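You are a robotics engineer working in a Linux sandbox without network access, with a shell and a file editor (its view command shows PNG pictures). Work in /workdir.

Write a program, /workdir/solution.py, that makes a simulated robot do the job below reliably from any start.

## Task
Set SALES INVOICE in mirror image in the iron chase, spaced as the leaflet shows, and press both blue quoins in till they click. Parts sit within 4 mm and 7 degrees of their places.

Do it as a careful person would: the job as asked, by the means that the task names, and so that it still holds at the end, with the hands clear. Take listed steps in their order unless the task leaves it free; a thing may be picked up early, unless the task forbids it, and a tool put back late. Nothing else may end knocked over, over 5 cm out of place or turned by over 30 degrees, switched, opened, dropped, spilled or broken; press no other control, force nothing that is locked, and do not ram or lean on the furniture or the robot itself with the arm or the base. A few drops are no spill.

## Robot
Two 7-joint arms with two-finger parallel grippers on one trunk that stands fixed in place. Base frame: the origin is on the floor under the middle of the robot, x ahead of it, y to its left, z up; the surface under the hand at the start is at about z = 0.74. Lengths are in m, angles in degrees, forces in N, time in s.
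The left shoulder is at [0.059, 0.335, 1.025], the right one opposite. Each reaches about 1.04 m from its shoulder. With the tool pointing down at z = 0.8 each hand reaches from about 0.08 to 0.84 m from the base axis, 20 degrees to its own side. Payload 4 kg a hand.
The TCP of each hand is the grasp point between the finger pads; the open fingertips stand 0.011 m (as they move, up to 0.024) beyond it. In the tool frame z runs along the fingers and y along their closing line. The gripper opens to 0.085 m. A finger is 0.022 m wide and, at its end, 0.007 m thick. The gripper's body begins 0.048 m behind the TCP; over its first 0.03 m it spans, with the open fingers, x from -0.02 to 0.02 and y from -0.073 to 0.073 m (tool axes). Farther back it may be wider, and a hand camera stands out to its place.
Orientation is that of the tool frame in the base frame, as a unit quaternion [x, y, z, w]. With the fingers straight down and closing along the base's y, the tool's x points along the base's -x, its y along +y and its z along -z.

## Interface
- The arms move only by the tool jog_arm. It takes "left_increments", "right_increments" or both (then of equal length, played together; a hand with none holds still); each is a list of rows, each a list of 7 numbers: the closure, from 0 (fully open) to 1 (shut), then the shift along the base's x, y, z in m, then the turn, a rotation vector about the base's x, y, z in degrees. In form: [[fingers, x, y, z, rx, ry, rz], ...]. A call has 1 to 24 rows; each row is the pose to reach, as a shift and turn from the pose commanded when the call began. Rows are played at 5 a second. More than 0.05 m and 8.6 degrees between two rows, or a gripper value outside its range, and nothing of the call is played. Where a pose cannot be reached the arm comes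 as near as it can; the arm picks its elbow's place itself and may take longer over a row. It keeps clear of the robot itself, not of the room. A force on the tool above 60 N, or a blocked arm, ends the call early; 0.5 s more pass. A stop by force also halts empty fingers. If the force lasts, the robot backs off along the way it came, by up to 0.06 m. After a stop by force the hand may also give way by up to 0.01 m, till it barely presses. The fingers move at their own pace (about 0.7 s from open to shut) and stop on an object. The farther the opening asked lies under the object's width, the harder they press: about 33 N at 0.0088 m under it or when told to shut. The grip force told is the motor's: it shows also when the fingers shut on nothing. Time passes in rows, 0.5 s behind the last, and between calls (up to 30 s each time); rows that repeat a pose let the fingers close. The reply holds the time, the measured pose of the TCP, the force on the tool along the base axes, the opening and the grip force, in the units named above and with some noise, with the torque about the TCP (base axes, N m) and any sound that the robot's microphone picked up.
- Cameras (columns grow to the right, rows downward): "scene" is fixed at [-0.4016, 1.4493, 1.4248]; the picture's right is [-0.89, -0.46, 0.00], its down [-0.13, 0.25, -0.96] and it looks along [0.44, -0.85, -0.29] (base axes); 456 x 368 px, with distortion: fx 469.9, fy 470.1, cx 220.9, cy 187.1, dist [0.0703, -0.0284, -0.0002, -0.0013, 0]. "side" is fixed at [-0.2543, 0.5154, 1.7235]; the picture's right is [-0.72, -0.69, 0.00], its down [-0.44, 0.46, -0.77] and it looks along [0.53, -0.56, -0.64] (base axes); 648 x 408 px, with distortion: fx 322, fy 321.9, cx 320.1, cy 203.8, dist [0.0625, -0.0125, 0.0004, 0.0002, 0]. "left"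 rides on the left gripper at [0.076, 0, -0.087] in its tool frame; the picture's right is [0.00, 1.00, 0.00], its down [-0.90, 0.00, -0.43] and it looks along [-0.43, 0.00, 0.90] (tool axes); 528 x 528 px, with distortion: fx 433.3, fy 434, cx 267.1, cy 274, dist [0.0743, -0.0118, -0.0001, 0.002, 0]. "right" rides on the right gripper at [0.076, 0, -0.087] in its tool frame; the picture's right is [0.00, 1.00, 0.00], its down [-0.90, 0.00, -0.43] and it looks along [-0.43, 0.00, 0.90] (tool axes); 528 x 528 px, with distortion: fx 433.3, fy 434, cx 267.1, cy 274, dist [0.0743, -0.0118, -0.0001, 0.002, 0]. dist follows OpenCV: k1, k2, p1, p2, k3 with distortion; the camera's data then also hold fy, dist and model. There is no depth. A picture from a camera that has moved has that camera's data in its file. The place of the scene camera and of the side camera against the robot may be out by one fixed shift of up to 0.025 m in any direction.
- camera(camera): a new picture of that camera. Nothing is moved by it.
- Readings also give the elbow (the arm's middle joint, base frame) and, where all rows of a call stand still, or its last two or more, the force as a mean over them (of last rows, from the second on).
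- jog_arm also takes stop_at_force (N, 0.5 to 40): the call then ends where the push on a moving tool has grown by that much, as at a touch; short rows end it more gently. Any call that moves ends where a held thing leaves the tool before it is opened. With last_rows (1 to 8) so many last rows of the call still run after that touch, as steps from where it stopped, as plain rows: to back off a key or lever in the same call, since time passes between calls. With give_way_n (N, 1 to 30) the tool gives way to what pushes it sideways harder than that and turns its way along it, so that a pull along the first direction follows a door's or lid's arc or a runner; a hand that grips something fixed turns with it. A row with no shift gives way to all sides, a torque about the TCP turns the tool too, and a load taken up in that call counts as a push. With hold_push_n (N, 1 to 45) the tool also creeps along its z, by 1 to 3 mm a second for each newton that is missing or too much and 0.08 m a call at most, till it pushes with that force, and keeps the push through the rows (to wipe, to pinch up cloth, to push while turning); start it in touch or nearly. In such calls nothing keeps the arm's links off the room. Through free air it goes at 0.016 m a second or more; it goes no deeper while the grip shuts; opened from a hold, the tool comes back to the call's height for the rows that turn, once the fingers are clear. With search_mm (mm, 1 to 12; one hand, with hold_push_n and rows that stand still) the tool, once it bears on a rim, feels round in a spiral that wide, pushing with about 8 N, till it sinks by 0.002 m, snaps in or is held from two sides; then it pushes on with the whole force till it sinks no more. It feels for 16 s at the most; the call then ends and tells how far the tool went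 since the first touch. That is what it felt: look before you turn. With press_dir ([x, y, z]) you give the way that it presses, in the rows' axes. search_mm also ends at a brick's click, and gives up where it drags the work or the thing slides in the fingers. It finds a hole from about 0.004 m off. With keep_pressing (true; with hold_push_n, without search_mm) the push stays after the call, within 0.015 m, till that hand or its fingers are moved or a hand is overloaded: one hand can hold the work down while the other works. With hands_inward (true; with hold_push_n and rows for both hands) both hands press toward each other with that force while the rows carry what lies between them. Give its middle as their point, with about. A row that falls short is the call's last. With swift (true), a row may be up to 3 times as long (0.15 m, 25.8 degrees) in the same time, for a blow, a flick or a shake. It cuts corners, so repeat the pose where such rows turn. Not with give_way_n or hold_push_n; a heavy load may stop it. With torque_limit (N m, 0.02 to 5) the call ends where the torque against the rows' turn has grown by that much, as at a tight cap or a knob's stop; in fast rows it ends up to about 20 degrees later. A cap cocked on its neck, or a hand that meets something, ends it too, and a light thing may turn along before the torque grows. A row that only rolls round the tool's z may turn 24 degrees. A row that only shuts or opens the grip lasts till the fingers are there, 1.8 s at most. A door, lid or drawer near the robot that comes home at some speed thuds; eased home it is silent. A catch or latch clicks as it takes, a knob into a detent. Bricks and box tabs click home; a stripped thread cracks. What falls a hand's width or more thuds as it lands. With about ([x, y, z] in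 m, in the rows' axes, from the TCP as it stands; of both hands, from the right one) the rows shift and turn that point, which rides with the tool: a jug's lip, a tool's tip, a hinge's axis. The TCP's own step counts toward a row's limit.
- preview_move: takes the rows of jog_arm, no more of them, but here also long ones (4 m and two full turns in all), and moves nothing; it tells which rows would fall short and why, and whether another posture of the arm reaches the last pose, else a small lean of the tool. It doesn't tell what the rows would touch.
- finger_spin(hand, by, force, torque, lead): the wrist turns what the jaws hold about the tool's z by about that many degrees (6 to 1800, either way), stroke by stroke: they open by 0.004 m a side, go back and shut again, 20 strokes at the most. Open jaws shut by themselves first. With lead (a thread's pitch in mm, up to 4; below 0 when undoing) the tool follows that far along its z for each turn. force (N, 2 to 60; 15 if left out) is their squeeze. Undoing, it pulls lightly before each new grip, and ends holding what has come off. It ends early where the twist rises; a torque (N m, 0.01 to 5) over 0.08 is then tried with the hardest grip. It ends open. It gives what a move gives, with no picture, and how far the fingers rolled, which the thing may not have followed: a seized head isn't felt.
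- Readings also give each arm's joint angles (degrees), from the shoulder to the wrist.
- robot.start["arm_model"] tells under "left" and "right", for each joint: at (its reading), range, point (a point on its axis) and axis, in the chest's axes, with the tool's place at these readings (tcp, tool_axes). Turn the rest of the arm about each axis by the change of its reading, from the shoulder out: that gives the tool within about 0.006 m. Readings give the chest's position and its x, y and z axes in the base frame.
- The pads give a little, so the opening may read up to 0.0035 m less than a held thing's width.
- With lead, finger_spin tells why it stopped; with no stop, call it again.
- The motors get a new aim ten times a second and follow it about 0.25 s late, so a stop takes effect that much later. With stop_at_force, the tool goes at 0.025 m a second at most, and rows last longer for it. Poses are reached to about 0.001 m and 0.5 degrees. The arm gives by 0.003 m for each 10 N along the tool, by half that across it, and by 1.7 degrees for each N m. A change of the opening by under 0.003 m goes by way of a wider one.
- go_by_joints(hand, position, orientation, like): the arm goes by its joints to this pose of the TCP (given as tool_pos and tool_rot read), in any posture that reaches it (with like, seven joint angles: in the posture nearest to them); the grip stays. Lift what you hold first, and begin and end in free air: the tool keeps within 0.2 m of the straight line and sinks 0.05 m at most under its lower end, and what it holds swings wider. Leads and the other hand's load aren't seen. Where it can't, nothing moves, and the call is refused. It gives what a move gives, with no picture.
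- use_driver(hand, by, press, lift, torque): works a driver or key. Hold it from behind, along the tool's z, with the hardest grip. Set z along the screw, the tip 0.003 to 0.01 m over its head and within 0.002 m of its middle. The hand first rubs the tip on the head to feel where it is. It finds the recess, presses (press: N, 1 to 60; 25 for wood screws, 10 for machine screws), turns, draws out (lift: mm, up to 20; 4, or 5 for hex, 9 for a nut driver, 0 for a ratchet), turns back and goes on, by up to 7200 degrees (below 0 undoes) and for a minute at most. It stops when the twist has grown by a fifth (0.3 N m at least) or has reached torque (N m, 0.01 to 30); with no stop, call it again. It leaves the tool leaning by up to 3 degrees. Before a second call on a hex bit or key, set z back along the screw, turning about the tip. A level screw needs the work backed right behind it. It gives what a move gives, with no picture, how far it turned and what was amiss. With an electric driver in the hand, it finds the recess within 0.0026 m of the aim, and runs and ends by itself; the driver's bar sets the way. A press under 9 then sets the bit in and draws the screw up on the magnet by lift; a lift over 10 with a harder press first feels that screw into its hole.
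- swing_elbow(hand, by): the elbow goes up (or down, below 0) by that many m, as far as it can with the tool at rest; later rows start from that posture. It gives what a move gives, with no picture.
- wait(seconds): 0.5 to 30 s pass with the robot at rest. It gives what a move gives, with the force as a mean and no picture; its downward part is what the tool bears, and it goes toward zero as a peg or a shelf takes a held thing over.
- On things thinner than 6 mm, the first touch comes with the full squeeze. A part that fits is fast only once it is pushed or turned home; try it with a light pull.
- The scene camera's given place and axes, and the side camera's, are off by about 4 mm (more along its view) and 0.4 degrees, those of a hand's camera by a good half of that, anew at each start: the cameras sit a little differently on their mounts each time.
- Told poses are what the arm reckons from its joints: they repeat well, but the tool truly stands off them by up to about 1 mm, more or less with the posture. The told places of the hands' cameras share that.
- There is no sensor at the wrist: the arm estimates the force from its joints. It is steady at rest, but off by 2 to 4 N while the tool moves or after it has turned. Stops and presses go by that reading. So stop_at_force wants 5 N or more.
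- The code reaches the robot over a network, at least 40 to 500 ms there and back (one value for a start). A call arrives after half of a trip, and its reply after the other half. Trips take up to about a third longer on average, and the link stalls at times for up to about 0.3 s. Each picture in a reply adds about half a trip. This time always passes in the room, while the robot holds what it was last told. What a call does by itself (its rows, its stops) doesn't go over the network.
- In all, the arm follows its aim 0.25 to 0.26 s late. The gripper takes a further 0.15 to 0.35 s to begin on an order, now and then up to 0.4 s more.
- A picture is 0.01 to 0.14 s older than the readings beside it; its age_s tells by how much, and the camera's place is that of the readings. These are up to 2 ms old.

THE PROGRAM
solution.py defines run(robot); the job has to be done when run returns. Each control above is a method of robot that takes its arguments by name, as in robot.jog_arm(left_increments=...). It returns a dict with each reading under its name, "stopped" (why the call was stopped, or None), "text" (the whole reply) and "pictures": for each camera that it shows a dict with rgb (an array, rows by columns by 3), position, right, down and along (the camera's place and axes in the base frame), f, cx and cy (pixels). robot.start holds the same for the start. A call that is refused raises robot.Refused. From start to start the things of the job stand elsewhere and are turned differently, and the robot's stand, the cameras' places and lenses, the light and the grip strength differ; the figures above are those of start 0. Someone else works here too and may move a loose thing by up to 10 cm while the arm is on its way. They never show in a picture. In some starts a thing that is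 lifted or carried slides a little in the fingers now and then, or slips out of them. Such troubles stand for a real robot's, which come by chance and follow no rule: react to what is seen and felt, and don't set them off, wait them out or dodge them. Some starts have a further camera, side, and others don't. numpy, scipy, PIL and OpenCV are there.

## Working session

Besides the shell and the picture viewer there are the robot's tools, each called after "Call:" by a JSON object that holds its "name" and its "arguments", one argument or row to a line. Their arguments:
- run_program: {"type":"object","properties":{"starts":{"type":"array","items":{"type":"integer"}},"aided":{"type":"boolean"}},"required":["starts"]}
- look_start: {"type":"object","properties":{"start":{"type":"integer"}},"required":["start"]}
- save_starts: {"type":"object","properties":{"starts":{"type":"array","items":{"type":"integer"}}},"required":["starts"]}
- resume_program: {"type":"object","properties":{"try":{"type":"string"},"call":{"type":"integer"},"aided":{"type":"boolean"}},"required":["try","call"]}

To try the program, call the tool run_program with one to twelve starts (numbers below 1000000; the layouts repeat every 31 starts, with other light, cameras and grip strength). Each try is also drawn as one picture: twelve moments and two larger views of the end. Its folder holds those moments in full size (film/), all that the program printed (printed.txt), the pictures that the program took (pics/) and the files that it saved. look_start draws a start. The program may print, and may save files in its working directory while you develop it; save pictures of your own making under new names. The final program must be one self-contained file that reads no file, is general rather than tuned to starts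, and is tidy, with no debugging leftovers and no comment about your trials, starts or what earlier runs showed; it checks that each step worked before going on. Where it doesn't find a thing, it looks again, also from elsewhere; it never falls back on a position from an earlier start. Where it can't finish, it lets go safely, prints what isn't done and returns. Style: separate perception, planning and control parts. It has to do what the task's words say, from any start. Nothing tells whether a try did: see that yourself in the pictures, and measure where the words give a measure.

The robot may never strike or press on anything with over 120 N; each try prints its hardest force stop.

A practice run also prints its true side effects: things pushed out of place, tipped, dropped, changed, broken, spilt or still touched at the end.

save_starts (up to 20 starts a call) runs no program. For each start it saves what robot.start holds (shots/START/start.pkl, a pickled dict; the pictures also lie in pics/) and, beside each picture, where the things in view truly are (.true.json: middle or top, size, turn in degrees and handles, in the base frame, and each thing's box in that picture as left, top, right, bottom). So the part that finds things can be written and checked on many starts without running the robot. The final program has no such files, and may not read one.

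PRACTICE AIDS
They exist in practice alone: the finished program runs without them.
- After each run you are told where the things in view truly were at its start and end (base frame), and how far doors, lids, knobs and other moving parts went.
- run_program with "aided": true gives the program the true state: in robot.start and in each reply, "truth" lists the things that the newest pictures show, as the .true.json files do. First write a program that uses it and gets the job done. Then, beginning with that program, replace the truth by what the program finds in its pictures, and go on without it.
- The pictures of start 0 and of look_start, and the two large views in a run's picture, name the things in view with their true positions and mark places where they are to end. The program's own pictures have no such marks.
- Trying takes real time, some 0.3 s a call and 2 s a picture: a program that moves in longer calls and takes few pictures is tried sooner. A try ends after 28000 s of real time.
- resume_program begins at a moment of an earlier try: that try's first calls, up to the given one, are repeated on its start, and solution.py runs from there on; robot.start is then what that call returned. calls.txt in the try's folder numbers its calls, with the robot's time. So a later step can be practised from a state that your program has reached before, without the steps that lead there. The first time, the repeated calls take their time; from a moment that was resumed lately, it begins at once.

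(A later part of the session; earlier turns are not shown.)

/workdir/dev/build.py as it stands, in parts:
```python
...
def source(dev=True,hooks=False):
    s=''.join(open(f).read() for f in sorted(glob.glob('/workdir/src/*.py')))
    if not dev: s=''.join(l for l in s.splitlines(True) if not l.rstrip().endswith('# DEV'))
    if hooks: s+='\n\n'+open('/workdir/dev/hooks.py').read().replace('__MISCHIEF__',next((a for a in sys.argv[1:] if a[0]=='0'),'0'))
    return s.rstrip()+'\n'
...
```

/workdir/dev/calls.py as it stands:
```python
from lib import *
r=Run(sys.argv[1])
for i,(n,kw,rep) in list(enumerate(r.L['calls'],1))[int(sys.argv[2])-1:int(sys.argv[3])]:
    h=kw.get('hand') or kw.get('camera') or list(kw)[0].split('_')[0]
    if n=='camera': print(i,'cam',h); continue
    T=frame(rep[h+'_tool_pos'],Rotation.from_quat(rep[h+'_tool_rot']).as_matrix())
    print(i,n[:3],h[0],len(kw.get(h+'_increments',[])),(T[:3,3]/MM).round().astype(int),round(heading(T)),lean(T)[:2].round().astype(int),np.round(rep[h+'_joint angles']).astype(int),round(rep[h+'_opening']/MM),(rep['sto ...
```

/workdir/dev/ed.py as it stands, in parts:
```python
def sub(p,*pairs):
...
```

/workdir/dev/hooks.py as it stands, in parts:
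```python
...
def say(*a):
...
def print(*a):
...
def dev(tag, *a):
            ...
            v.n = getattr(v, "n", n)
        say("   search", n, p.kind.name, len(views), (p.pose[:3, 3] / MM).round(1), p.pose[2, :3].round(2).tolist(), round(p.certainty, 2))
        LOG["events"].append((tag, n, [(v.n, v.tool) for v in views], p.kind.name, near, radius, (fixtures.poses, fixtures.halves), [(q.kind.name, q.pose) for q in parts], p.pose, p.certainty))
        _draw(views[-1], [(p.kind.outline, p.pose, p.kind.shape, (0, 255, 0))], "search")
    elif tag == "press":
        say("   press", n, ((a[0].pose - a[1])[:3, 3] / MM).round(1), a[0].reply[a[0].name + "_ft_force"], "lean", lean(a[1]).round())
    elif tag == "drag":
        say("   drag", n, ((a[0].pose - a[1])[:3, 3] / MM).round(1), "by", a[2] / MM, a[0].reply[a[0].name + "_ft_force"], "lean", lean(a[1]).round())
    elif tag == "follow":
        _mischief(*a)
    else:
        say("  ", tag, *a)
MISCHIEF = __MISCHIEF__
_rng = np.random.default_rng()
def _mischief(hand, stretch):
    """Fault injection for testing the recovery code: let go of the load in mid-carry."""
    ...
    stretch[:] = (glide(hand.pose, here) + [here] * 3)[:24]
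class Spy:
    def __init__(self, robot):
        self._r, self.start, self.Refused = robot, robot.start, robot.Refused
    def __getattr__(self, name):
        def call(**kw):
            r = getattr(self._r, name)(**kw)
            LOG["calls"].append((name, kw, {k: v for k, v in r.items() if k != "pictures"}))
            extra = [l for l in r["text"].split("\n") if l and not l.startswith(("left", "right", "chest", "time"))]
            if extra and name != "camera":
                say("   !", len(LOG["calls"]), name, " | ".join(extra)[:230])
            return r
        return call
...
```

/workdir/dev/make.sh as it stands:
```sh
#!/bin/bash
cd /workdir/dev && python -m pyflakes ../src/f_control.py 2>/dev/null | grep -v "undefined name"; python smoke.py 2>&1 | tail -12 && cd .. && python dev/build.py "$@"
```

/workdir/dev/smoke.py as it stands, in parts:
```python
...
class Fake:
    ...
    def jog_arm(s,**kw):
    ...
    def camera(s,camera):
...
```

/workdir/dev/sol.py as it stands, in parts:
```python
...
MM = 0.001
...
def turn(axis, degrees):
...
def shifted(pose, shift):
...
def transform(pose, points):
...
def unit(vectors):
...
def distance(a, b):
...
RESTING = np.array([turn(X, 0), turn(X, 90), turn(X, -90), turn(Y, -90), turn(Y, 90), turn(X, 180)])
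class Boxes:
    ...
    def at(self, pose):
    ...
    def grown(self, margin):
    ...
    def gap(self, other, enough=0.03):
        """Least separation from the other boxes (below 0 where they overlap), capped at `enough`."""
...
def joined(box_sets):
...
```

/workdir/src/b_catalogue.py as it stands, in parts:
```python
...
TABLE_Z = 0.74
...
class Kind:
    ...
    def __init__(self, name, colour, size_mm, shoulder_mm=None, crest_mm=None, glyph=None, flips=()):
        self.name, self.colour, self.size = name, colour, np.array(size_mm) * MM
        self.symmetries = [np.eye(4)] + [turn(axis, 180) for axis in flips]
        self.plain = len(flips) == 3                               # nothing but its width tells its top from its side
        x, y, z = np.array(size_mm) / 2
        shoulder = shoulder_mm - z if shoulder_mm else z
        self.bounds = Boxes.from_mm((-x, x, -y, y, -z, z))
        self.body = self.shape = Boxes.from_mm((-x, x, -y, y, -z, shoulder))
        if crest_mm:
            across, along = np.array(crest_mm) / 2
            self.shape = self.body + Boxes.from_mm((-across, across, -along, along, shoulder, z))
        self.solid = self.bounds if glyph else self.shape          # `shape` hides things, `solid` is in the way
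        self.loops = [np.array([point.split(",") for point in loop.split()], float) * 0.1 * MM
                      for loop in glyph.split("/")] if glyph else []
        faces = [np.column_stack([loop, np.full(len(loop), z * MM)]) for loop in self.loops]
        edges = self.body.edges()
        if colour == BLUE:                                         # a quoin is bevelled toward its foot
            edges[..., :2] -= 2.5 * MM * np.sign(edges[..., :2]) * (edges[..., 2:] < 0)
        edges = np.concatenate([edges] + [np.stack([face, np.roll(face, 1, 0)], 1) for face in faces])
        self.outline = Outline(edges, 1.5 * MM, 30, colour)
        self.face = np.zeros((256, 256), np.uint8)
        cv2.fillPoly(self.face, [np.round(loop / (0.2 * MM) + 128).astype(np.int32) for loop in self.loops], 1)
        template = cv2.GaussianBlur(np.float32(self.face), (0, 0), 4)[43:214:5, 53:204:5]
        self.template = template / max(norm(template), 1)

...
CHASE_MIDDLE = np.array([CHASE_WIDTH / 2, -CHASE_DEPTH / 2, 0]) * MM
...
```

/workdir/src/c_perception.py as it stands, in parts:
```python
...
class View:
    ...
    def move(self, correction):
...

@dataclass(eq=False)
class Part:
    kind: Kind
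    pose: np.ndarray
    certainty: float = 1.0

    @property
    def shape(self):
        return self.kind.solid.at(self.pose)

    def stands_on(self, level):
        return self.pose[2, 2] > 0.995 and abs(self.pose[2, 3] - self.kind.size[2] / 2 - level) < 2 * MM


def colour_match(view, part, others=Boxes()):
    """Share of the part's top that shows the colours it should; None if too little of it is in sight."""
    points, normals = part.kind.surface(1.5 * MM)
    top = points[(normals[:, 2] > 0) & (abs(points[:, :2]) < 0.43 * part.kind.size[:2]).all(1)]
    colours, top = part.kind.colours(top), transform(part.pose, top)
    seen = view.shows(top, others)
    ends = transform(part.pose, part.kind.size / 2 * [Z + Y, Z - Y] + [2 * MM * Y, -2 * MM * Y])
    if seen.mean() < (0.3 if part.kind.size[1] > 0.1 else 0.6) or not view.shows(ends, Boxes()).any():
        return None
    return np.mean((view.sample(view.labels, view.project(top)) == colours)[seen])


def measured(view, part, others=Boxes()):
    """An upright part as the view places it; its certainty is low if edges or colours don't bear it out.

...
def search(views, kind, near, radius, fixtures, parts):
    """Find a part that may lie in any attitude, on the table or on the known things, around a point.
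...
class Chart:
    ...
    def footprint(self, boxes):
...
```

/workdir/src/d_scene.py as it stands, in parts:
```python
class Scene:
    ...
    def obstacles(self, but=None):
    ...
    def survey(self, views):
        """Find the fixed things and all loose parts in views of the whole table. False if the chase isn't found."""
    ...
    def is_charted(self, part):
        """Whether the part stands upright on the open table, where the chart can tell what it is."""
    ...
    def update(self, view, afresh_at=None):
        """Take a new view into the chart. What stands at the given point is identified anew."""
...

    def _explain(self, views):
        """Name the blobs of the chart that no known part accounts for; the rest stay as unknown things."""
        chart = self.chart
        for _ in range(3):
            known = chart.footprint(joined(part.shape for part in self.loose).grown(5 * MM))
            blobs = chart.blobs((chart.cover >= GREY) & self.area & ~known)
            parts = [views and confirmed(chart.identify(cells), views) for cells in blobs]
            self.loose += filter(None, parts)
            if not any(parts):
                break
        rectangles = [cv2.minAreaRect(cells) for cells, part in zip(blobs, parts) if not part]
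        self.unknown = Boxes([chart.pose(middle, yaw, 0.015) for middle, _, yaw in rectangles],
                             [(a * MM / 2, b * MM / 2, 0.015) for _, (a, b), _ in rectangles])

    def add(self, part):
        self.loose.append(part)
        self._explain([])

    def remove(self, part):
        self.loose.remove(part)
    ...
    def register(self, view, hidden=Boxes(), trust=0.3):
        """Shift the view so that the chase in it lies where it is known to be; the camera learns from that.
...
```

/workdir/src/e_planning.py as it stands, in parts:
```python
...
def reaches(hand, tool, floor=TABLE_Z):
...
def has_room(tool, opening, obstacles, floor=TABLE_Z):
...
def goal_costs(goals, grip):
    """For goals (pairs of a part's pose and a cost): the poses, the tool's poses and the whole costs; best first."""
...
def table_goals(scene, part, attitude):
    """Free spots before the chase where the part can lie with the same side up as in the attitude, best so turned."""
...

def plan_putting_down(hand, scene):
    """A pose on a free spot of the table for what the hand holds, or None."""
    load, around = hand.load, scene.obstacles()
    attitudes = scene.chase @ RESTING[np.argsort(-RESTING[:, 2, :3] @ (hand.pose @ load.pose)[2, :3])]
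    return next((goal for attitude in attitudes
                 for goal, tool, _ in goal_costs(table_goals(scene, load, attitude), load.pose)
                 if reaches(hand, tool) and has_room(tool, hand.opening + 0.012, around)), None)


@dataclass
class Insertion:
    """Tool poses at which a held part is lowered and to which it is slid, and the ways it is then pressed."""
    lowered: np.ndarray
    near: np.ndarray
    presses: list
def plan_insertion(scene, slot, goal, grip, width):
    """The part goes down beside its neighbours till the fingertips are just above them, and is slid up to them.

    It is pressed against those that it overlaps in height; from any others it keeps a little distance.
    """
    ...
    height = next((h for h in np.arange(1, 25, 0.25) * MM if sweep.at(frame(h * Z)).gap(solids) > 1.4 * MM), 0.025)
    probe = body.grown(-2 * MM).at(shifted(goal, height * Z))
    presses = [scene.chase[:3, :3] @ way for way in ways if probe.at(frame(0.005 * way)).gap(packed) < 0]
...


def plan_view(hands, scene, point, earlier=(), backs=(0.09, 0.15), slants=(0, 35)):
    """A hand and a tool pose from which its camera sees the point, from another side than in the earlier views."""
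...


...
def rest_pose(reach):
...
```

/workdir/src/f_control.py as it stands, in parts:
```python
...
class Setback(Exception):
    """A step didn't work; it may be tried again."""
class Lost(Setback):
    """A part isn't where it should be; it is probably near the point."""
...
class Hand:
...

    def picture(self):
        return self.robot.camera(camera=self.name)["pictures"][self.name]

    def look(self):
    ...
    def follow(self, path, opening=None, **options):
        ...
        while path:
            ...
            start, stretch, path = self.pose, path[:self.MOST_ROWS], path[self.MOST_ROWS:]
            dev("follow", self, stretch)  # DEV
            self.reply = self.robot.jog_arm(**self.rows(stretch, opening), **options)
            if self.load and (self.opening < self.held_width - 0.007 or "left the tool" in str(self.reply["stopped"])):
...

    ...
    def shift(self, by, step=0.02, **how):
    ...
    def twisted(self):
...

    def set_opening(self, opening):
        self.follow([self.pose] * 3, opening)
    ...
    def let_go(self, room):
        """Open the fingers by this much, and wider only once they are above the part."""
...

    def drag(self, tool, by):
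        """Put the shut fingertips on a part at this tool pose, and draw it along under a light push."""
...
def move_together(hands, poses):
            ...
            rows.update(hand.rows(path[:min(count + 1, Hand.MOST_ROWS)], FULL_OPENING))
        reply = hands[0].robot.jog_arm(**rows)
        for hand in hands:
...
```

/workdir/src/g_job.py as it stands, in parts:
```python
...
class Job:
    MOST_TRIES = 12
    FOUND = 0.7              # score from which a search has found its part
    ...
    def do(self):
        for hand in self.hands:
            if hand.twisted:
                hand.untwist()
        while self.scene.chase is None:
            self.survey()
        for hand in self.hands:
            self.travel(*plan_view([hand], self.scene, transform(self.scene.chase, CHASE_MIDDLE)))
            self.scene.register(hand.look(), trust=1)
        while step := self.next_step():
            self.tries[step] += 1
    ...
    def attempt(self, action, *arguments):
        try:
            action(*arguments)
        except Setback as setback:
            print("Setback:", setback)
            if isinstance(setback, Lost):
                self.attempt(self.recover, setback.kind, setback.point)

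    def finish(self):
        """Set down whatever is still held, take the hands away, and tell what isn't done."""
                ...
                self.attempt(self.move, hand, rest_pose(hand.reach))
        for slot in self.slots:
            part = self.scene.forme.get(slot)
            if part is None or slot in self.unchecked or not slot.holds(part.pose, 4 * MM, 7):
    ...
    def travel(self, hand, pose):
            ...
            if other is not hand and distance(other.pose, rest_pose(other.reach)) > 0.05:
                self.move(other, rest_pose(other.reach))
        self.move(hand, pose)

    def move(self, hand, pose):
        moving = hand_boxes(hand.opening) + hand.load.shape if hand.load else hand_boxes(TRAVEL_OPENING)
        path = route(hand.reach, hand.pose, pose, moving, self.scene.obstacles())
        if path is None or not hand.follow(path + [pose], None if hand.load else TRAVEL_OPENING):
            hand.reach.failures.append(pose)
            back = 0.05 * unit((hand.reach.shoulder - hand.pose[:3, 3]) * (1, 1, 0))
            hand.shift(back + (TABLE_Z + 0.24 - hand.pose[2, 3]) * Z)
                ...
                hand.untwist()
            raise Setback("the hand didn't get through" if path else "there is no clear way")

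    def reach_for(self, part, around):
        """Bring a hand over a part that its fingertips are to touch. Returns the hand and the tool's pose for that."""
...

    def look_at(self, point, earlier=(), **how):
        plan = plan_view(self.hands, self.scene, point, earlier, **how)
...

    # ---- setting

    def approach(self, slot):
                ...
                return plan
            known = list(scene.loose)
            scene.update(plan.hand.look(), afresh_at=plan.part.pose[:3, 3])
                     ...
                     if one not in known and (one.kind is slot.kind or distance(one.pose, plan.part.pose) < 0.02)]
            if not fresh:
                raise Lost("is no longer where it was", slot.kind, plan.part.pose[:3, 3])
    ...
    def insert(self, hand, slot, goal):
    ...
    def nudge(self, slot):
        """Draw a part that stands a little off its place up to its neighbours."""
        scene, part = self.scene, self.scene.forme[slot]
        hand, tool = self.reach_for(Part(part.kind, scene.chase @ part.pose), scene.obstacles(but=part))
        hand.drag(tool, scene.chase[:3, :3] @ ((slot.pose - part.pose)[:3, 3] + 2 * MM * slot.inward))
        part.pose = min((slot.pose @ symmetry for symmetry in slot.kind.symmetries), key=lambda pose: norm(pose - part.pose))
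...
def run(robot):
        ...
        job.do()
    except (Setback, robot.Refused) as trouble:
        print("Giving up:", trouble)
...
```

```bash
cd /workdir/dev && python calls.py 015_start18 393 416; python calls.py 015_start18 433 442; echo; python calls.py 015_start16 414 430; echo; python calls.py 015_start10 60 76
```

```text
393 jog l 15 [595 266 834] -60 [ -4 -30] [-33  52 -62 116 100  42 148] 60 
394 cam left
395 jog l 11 [642 276 822] -105 [-43  12] [-13  66   2  54 141 -87 130] 60 
396 jog l 9 [642 275 773] -104 [-43  11] [-13  70   2  54 140 -83 133] 40 
397 jog l 3 [642 275 773] -104 [-43  11] [-13  70   2  54 140 -83 133] 28 
398 jog l 3 [642 274 822] -104 [-43  11] [-13  65   2  55 140 -86 130] 28 
399 jog l 16 [446   1 816] -180 [  0 -45] [ 94  50  46 123 118   8 175] 28 
400 cam left
401 jog l 8 [444   0 766] -180 [  0 -46] [ 92  58  41 122 133  13 155] 28 
402 jog l 3 [444   0 765] -180 [  0 -46] [ 92  58  41 122 133  13 154] 40 
403 jog l 1 [443  -1 780] -180 [  0 -46] [ 94  56  44 123 133  10 156] 40 
404 jog l 4 [443   0 806] -180 [  0 -46] [ 94  52  44 123 116  10 176] 60 
405 jog l 9 [460   0 827] -180 [0 0] [ 63  47  41  89 145 -58 168] 60 
406 cam left
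407 jog l 9 [459  -1 778] -180 [0 0] [ 62  51  38  92 142 -51 171] 40 
408 jog l 3 [459   0 778] -180 [0 0] [ 62  51  38  92 142 -51 171] 28 
409 jog l 3 [459  -1 828] -180 [0 0] [ 64  47  42  90 145 -57 168] 28 
410 jog l 24 [488  -2 827] 151 [0 0] [ 41  44   6  84 175 -53 175] 28 
411 jog l 9 [448  28 980] 151 [0 0] [ 43  28   9  82 176 -70 175] 28 
412 jog l 20 [448  26 980] 151 [0 0] [ 43  28   8  82 176 -70 174] 28 
413 jog l 3 [409  57 978] 151 [0 0] [ 46  22  11  92 176 -66 175] 28 
414 jog l 20 [408  57 980] 151 [0 0] [ 46  22  10  92 176 -66 175] 28 
415 jog l 3 [368  87 979] 152 [0 0] [ 51  15  16 102 175 -63 175] 28 
416 jog l 20 [369  87 979] 152 [0 0] [ 51  15  16 102 175 -63 176] 28 
433 jog l 3 [256 152 975] 152 [1 0] [147   6 113 122 175 -61 176] 28 
434 jog l 3 [255 150 974] 152 [1 0] [147   5 112 122 175 -60 176] 28 
435 jog l 3 [255 150 974] 152 [1 1] [147   4 111 122 176 -61 174] 38 
436 jog l 4 [256 150 974] 152 [1 0] [147   5 112 122 175 -60 175] 16 
437 jog l 3 [256 150 974] 152 [1 0] [147   5 112 122 175 -60 175] 60 
438 jog l 2 [255 149 972] 152 [1 0] [146   4 110 123 176 -60 174] 60 
439 jog l 3 [248 154 972] 152 [1 0] [156   5 121 124 175 -60 175] 60 
440 go_ l 0 [458 496 999] 90 [0 0] [-38  21 -22  91   8  69 105] 60 
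441 jog l 4 [458 494 900] 90 [0 0] [-36  28 -20 102  11  53 102] 60 
442 jog r 21 [181 243 845] -90 [0 0] [ 72  49 -12  71  10  61   5] 60 

414 jog r 16 [443   2 883] 180 [  0 -45] [  98   40   50  122   59   11 -119] 19 
415 cam right
416 jog r 8 [442   1 833] 180 [  0 -46] [  79   41   21  122   96   27 -156] 19 
417 jog r 3 [442   1 832] -180 [  0 -45] [  79   41   21  122   95   26 -155] 31 
418 jog r 1 [442   1 847] -180 [  0 -45] [  79   39   21  122   91   27 -150] 31 
419 jog r 4 [442   1 883] 180 [  0 -45] [  78   33   20  121   81   29 -137] 59 
420 jog r 24 [ 330 -120  960] -90 [55  1] [115 -53  94 136  -3  24  82] 59 
421 jog r 6 [461 -17 878] -90 [55  0] [146 -64 114 116   3  15  80] 59 
422 jog r 9 [460 -17 828] -90 [55  0] [147 -71 118 116   7  11  84] 29 
423 jog r 3 [460 -17 828] -90 [55  0] [147 -71 118 117   7  11  84] 17 
424 jog r 3 [461 -17 877] -90 [55  0] [146 -65 113 116   5  15  80] 17 
425 jog r 17 [462  -1 846] -90 [7 0] [175 -72  91  94  73  81   0] 17 
426 jog r 8 [423 -32 981] -90 [7 0] [170 -60  80  93  59  91   1] 17 
427 go_ r 0 [ 461 -495 1000] -90 [0 0] [-39  21 -23  91   8  70 105] 17 
428 jog r 15 [427   2 819] 0 [  0 -35] [ 50  39 -14 118  86  39  42] 17 
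429 cam right
430 jog r 8 [428   1 768] 0 [  0 -35] [ 51  46 -13 119  96  38  31] 17 

60 jog l 9 [ 422 -254  764] 158 [-21 -51] [ 93  65  29  94 -80 -22  21] 46 
61 jog l 3 [ 422 -254  764] 158 [-21 -51] [ 93  65  29  94 -80 -22  21] 34 
62 jog l 3 [ 422 -253  814] 158 [-21 -51] [ 93  58  29  95 -88 -22  32] 34 
63 jog l 10 [ 447 -136  817] 113 [ 16 -17] [  49   61  -31   61 -131  -78  163] 34 
64 jog l 6 [ 447 -136  838] 113 [ 10 -49] [  65   54  -15   87 -106  -66  124] 34 
65 jog l 3 [ 447 -136  838] 113 [ 10 -49] [  65   54  -15   87 -106  -66  124] 44 
66 jog l 9 [ 446 -136  817] 113 [ 16 -17] [  49   61  -30   62 -131  -78  163] 22 
67 jog l 3 [ 446 -136  817] 113 [ 16 -17] [  49   61  -30   62 -131  -78  163] 60 
68 jog l 5 [ 444 -177  960] 120 [0 0] [  39   56  -46   43 -143  -91  171] 60 
69 cam left
70 jog l 10 [ 444 -163  843] 180 [ 0 20] [  36   71  -43   33 -156  -94  123] 60 
71 cam left
72 jog l 24 [ 427 -153  839] 96 [-5  8] [  26   92 -117   63  -84 -108  176] 60 
73 jog l 8 [ 396 -113  979] 96 [-5  8] [  21   73 -108   64 -107 -108  171] 60 
74 go_ l 0 [ 459  496 1000] 90 [0 0] [-39  21 -24  91   9  70 104] 60 
75 jog l 4 [458 492 899] 90 [0 0] [-38  28 -22 102  12  53 101] 60 
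76 jog r 11 [ 690 -266  826] -164 [0 0] [ 6 55  2 59 -2 66 11] 60 
```

```bash
cd /workdir && rm -rf src_015 && cp -r src src_015 && cat dev/ed.py && cat dev/smoke.py && cat > /tmp/e.py <<'E'
import sys; sys.path.insert(0,'/workdir/dev')
from ed import sub
sub('/workdir/src/b_catalogue.py',
('''        x, y, z = np.array(size_mm) / 2
        shoulder =''','''        self.long = size_mm[1] > 100
        x, y, z = np.array(size_mm) / 2
        shoulder ='''))
sub('/workdir/src/c_perception.py',('0.3 if part.kind.size[1] > 0.1 else 0.6','0.3 if part.kind.long else 0.6'))
sub('/workdir/src/d_scene.py',
('''        self.loose.append(part)
''','''        self.loose.append(part)
        if self.is_charted(part):
            self.chart.cover[self.chart.footprint(part.shape)] = part.kind.colour
'''),
('''    def _explain(self, views):''','''    def revisit(self, part, view):
        """The parts that a close view shows in this one's stead: whatever stands in its place, and any new ones
        of its kind. Among close neighbours the chart can't single it out, so it is then fitted where it was."""
        known = list(self.loose)
        self.update(view, afresh_at=part.pose[:3, 3])
        fresh = [one for one in self.loose
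                 if one not in known and (one.kind is part.kind or distance(one.pose, part.pose) < 0.02)]
        if fresh:
            return fresh
        fitted = measured(view, part, self.fixtures + joined(one.shape for one in self.loose))
        if fitted.certainty < self.SURE + 0.1:
            return []
        self.add(fitted)
        return [fitted]

    def _explain(self, views):'''))
sub('/workdir/src/e_planning.py',
(('def plan_putting_down(','@dataclass\nclass Insertion'),'''def plan_putting_down(hand, scene):
    """A pose on a free spot of the table for what the hand holds, turned as little as may be; or None."""
    load, around = hand.load, scene.obstacles()
    now = hand.pose @ load.pose
    for resting in RESTING[np.argsort(-RESTING[:, 2, :3] @ now[2, :3])]:
        change = now @ inv(resting)
        attitude = turn(Z, np.degrees(np.arctan2(change[1, 0] - change[0, 1], change[0, 0] + change[1, 1]))) @ resting
        for goal, tool, _ in goal_costs(table_goals(scene, load, attitude), load.pose):
            if reaches(hand, tool) and has_room(tool, hand.opening + 0.012, around):
                return goal
    return None


'''),
('It is pressed against those that it overlaps in height; from any others it keeps a little distance.',
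 'It is pressed against those that it surely overlaps in height; from any others it keeps a little distance.'),
(('    probe = body.grown(-2 * MM)','def plan_view('),'''    gaps, presses = np.zeros(3), []
    for way in ways:
        tilt_error = 0.02 * abs(way @ goal[:3, :3]) @ slot.kind.size
        overlaps = body.grown(-2 * MM).at(shifted(goal, (height + tilt_error - MM) * Z + 0.005 * way)).gap(packed) < 0
        gaps += (1.6 if overlaps else 2.2) * MM * way
        presses += [scene.chase[:3, :3] @ way] * int(overlaps)
    dev("aside", aside / MM, "height", round(height / MM, 1), len(presses))  # DEV
    return Insertion(*(scene.chase @ shifted(tool, height * Z + by) for by in (aside, -gaps)), presses)


'''))
sub('/workdir/src/f_control.py',
('''    def picture(self):
        return self.robot.camera(camera=self.name)["pictures"][self.name]
''','''    def call(self, control, **arguments):
        try:
            return getattr(self.robot, control)(**arguments)
        except self.robot.Refused as refusal:
            raise Setback(f"{control} was refused: {refusal}") from refusal

    def picture(self):
        return self.call("camera", camera=self.name)["pictures"][self.name]
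'''),
('''            dev("follow", self, stretch)  # DEV
            self.reply = self.robot.jog_arm(**self.rows''','''            self.reply = self.call("jog_arm", **self.rows'''),
(('    @property\n    def twisted(self):','    def set_opening('),'''    @property
    def joints(self):
        return np.array(self.reply[self.name + "_joint angles"])

    @property
    def flipped(self):
        """Whether the shoulder or the wrist has gone over into a posture that the planning doesn't reckon with."""
        return self.joints[1] < -20 or abs(self.joints[4]) > 145 or self.joints[5] < 0

    def rise(self):
        back = 0.05 * unit((self.reach.shoulder - self.pose[:3, 3]) * (1, 1, 0))
        return self.shift(back + (TABLE_Z + 0.24 - self.pose[2, 3]) * Z) or self.pose[2, 3] > TABLE_Z + 0.17

    def untwist(self):
        """Go, high above the table, into a posture in which all joints are far from their limits."""
        pose = shifted(rest_pose(self.reach), 0.1 * Z)
        if self.pose[2, 3] > TABLE_Z + 0.2 or self.rise():
            self.reply = self.call("go_by_joints", hand=self.name, position=pose[:3, 3].tolist(),
                                   orientation=Rotation.from_matrix(pose[:3, :3]).as_quat().tolist(),
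                                   like=list(self.EASY_POSTURE))

'''),
('hands[0].robot.jog_arm(**rows)','hands[0].call("jog_arm", **rows)'))
sub('/workdir/src/g_job.py',
('MOST_TRIES = 12','MOST_TRIES = 20'),
('''            if hand.twisted:
                hand.untwist()
        while self.scene.chase is None:
            self.survey()
        for hand in self.hands:
            self.travel(*plan_view([hand], self.scene, transform(self.scene.chase, CHASE_MIDDLE)))
            self.scene.register(hand.look(), trust=1)
''','''            if abs(hand.joints - hand.EASY_POSTURE).max() > 100:
                self.attempt(hand.untwist)
        while self.scene.chase is None:
            self.survey()
        for hand in self.hands:
            self.attempt(self.calibrate, hand)
'''),
(('        for hand in self.hands:\n            if hand.load:\n                hand.load = None','        for slot in self.slots:\n            part = self'),
'''        for hand in self.hands:
            if hand.load:
                self.attempt(hand.lower_and_let_go)
            if self.scene.chase is not None and not self.attempt(self.move, hand, rest_pose(hand.reach)):
                self.attempt(hand.rise)
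'''),
('''        try:
            action(*arguments)
        except Setback as setback:
            print("Setback:", setback)
            if isinstance(setback, Lost):
                self.attempt(self.recover, setback.kind, setback.point)
''','''        """True if the action worked. A part that got lost in it is looked for."""
        try:
            action(*arguments)
        except Setback as setback:
            print("Setback:", setback)
            if isinstance(setback, Lost):
                self.attempt(self.recover, setback.kind, setback.point)
            return False
        return True
'''),
('''                self.move(other, rest_pose(other.reach))
        self.move(hand, pose)
''','''                self.move(other, rest_pose(other.reach))
        self.move(hand, pose)
        if hand.flipped:
            self.attempt(hand.untwist)
            self.move(hand, pose)
'''),
(('            back = 0.05 * unit((hand.reach','            raise Setback("the hand didn'),'''            self.attempt(hand.untwist)
'''),
('''    def look_at(self''','''    def calibrate(self, hand):
        """Learn from a look at the chase what this arm's reckoning is out by."""
        if plan := plan_view([hand], self.scene, transform(self.scene.chase, CHASE_MIDDLE)):
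            self.travel(*plan)
            self.scene.register(hand.look(), trust=1)

    def look_at(self'''),
(('            known = list(scene.loose)','            if not fresh:'),'''            fresh = scene.revisit(plan.part, plan.hand.look())
'''),
('''        scene, part = self.scene, self.scene.forme[slot]
        hand, tool = self.reach_for(Part(part.kind, scene.chase @ part.pose), scene.obstacles(but=part))
        hand.drag(''','''        if slot.kind.long:
            self.check_level(slot)
        scene, part = self.scene, self.scene.forme[slot]
        hand, tool = self.reach_for(Part(part.kind, scene.chase @ part.pose), scene.obstacles(but=part))
        hand.drag('''),
('''    # ---- setting
''','''    def check_level(self, slot):
        """From one side, a long part that has an end on the wall only seems to be off its place: look from two."""
        scene, views = self.scene, []
        point = (scene.chase @ slot.pose)[:3, 3]
        for _ in range(2):
            views.append(self.look_at(point, views, slants=(30, 45)))
        assumed = scene.forme.pop(slot)
        part = scene.search(views, slot.kind, point, 0.012)
        if part.certainty > self.FOUND and part.pose[2, 3] > point[2] + 5 * MM:
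            raise Lost("doesn't lie flat in the chase", slot.kind, point)
        scene.forme[slot] = assumed

    # ---- setting
'''),
('''    except (Setback, robot.Refused) as trouble:''','''    except Exception as trouble:                     # whatever it is, the hands have to let go and come away
        dev("trouble")  # DEV'''))
s=open('/workdir/dev/hooks.py').read()
a,b=s.index('MISCHIEF = '),s.index('class Spy')
s=s[:a]+s[b:]
s=s.replace('''    elif tag == "follow":
        _mischief(*a)
''','''    elif tag == "trouble":
        say("PRINT", traceback.format_exc())
''')
open('/workdir/dev/hooks.py','w').write(s)
E
python /tmp/e.py && dev/make.sh
```

```text
def sub(p,*pairs):
    s=open(p).read()
    for a,b in pairs:
        if isinstance(a,tuple):
            i=s.index(a[0]); j=s.index(a[1],i) if a[1] else len(s); s=s[:i]+b+s[j:]
        else:
            assert a in s,(p,a); s=s.replace(a,b)
    open(p,'w').write(s)
"""runs the program against a kinematic fake robot that shows the nearest logged picture"""
from lib import *
import io,contextlib
class Done(BaseException): pass
class Fake:
    class Refused(Exception): pass
    def __init__(s,run,most):
        s.r=Run(run); s.start=pickle.load(open(f'/workdir/shots/{run.split("start")[1]}/start.pkl','rb')); s.now=dict(s.start,stopped=None,text=''); s.n=0; s.most=most
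        s.cams=[k for k,c in enumerate(s.r.L['calls'],1) if c[0]=='camera']; s.used=0
    def jog_arm(s,**kw):
        s.n+=1
        if s.n>s.most: raise Done
        s.now=dict(s.now); json.dumps(kw)
        for h in ('left','right'):
            if h+'_increments' in kw:
                R=np.array(kw[h+'_increments']); assert 1<=len(R)<=24 and norm(np.diff(np.vstack([np.zeros(3),R[:,1:4]]),axis=0),axis=1).max()<0.05
                s.now[h+'_tool_pos']=list(s.now[h+'_tool_pos']+R[-1,1:4]); s.now[h+'_tool_rot']=list((Rotation.from_rotvec(R[-1,4:],degrees=True)*Rotation.from_quat(s.now[h+'_tool_rot'])).as_quat())
                o=(1-R[-1,0])*FULL_OPENING; s.now[h+'_opening']=o+0.012 if o<0.0165 else o
        return s.now
    def go_by_joints(s,hand,position,orientation,like):
        json.dumps([position,orientation,like]); s.now=dict(s.now,**{hand+'_tool_pos':position,hand+'_tool_rot':orientation}); return s.now
    def camera(s,camera):
        s.used=min((k for k in s.cams if s.r.hand(k)==camera),key=lambda k:norm(np.subtract(s.r.reading(k)[camera+'_tool_pos'],s.now[camera+'_tool_pos']))+1e-3*abs(k-s.used)+0.05*(k<=s.used))
        return {'pictures':{camera:s.r.pic(s.used)}}
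try: run(Fake('011_start5',int(sys.argv[1]) if sys.argv[1:] else 45))
except Done: print('smoke ok')
smoke ok
1879 lines
```

```bash
cd /workdir && cat > /tmp/e.py <<'E'
import sys; sys.path.insert(0,'/workdir/dev')
from ed import sub
sub('/workdir/src/f_control.py',
('''    def drag(self''','''    def lower_and_let_go(self):
        self.shift((TABLE_Z - self.pose[2, 3]) * Z, 0.005, stop_at_force=6)
        self.let_go(0.006)

    def drag(self'''))
E
python /tmp/e.py && dev/make.sh && python -m pyflakes solution.py; grep -n "twisted" src/*.py
```

```text
smoke ok
1883 lines
src/a_geometry.py:41:def twisted(pose, twist):
src/c_perception.py:96:        slopes = np.column_stack([((self.project(transform(twisted(pose, step), points)) - pixels) * across).sum(1)
src/c_perception.py:135:        pose, moved = twisted(pose, best[0]), moved + best[0]
python3.13: No module named pyflakes
```

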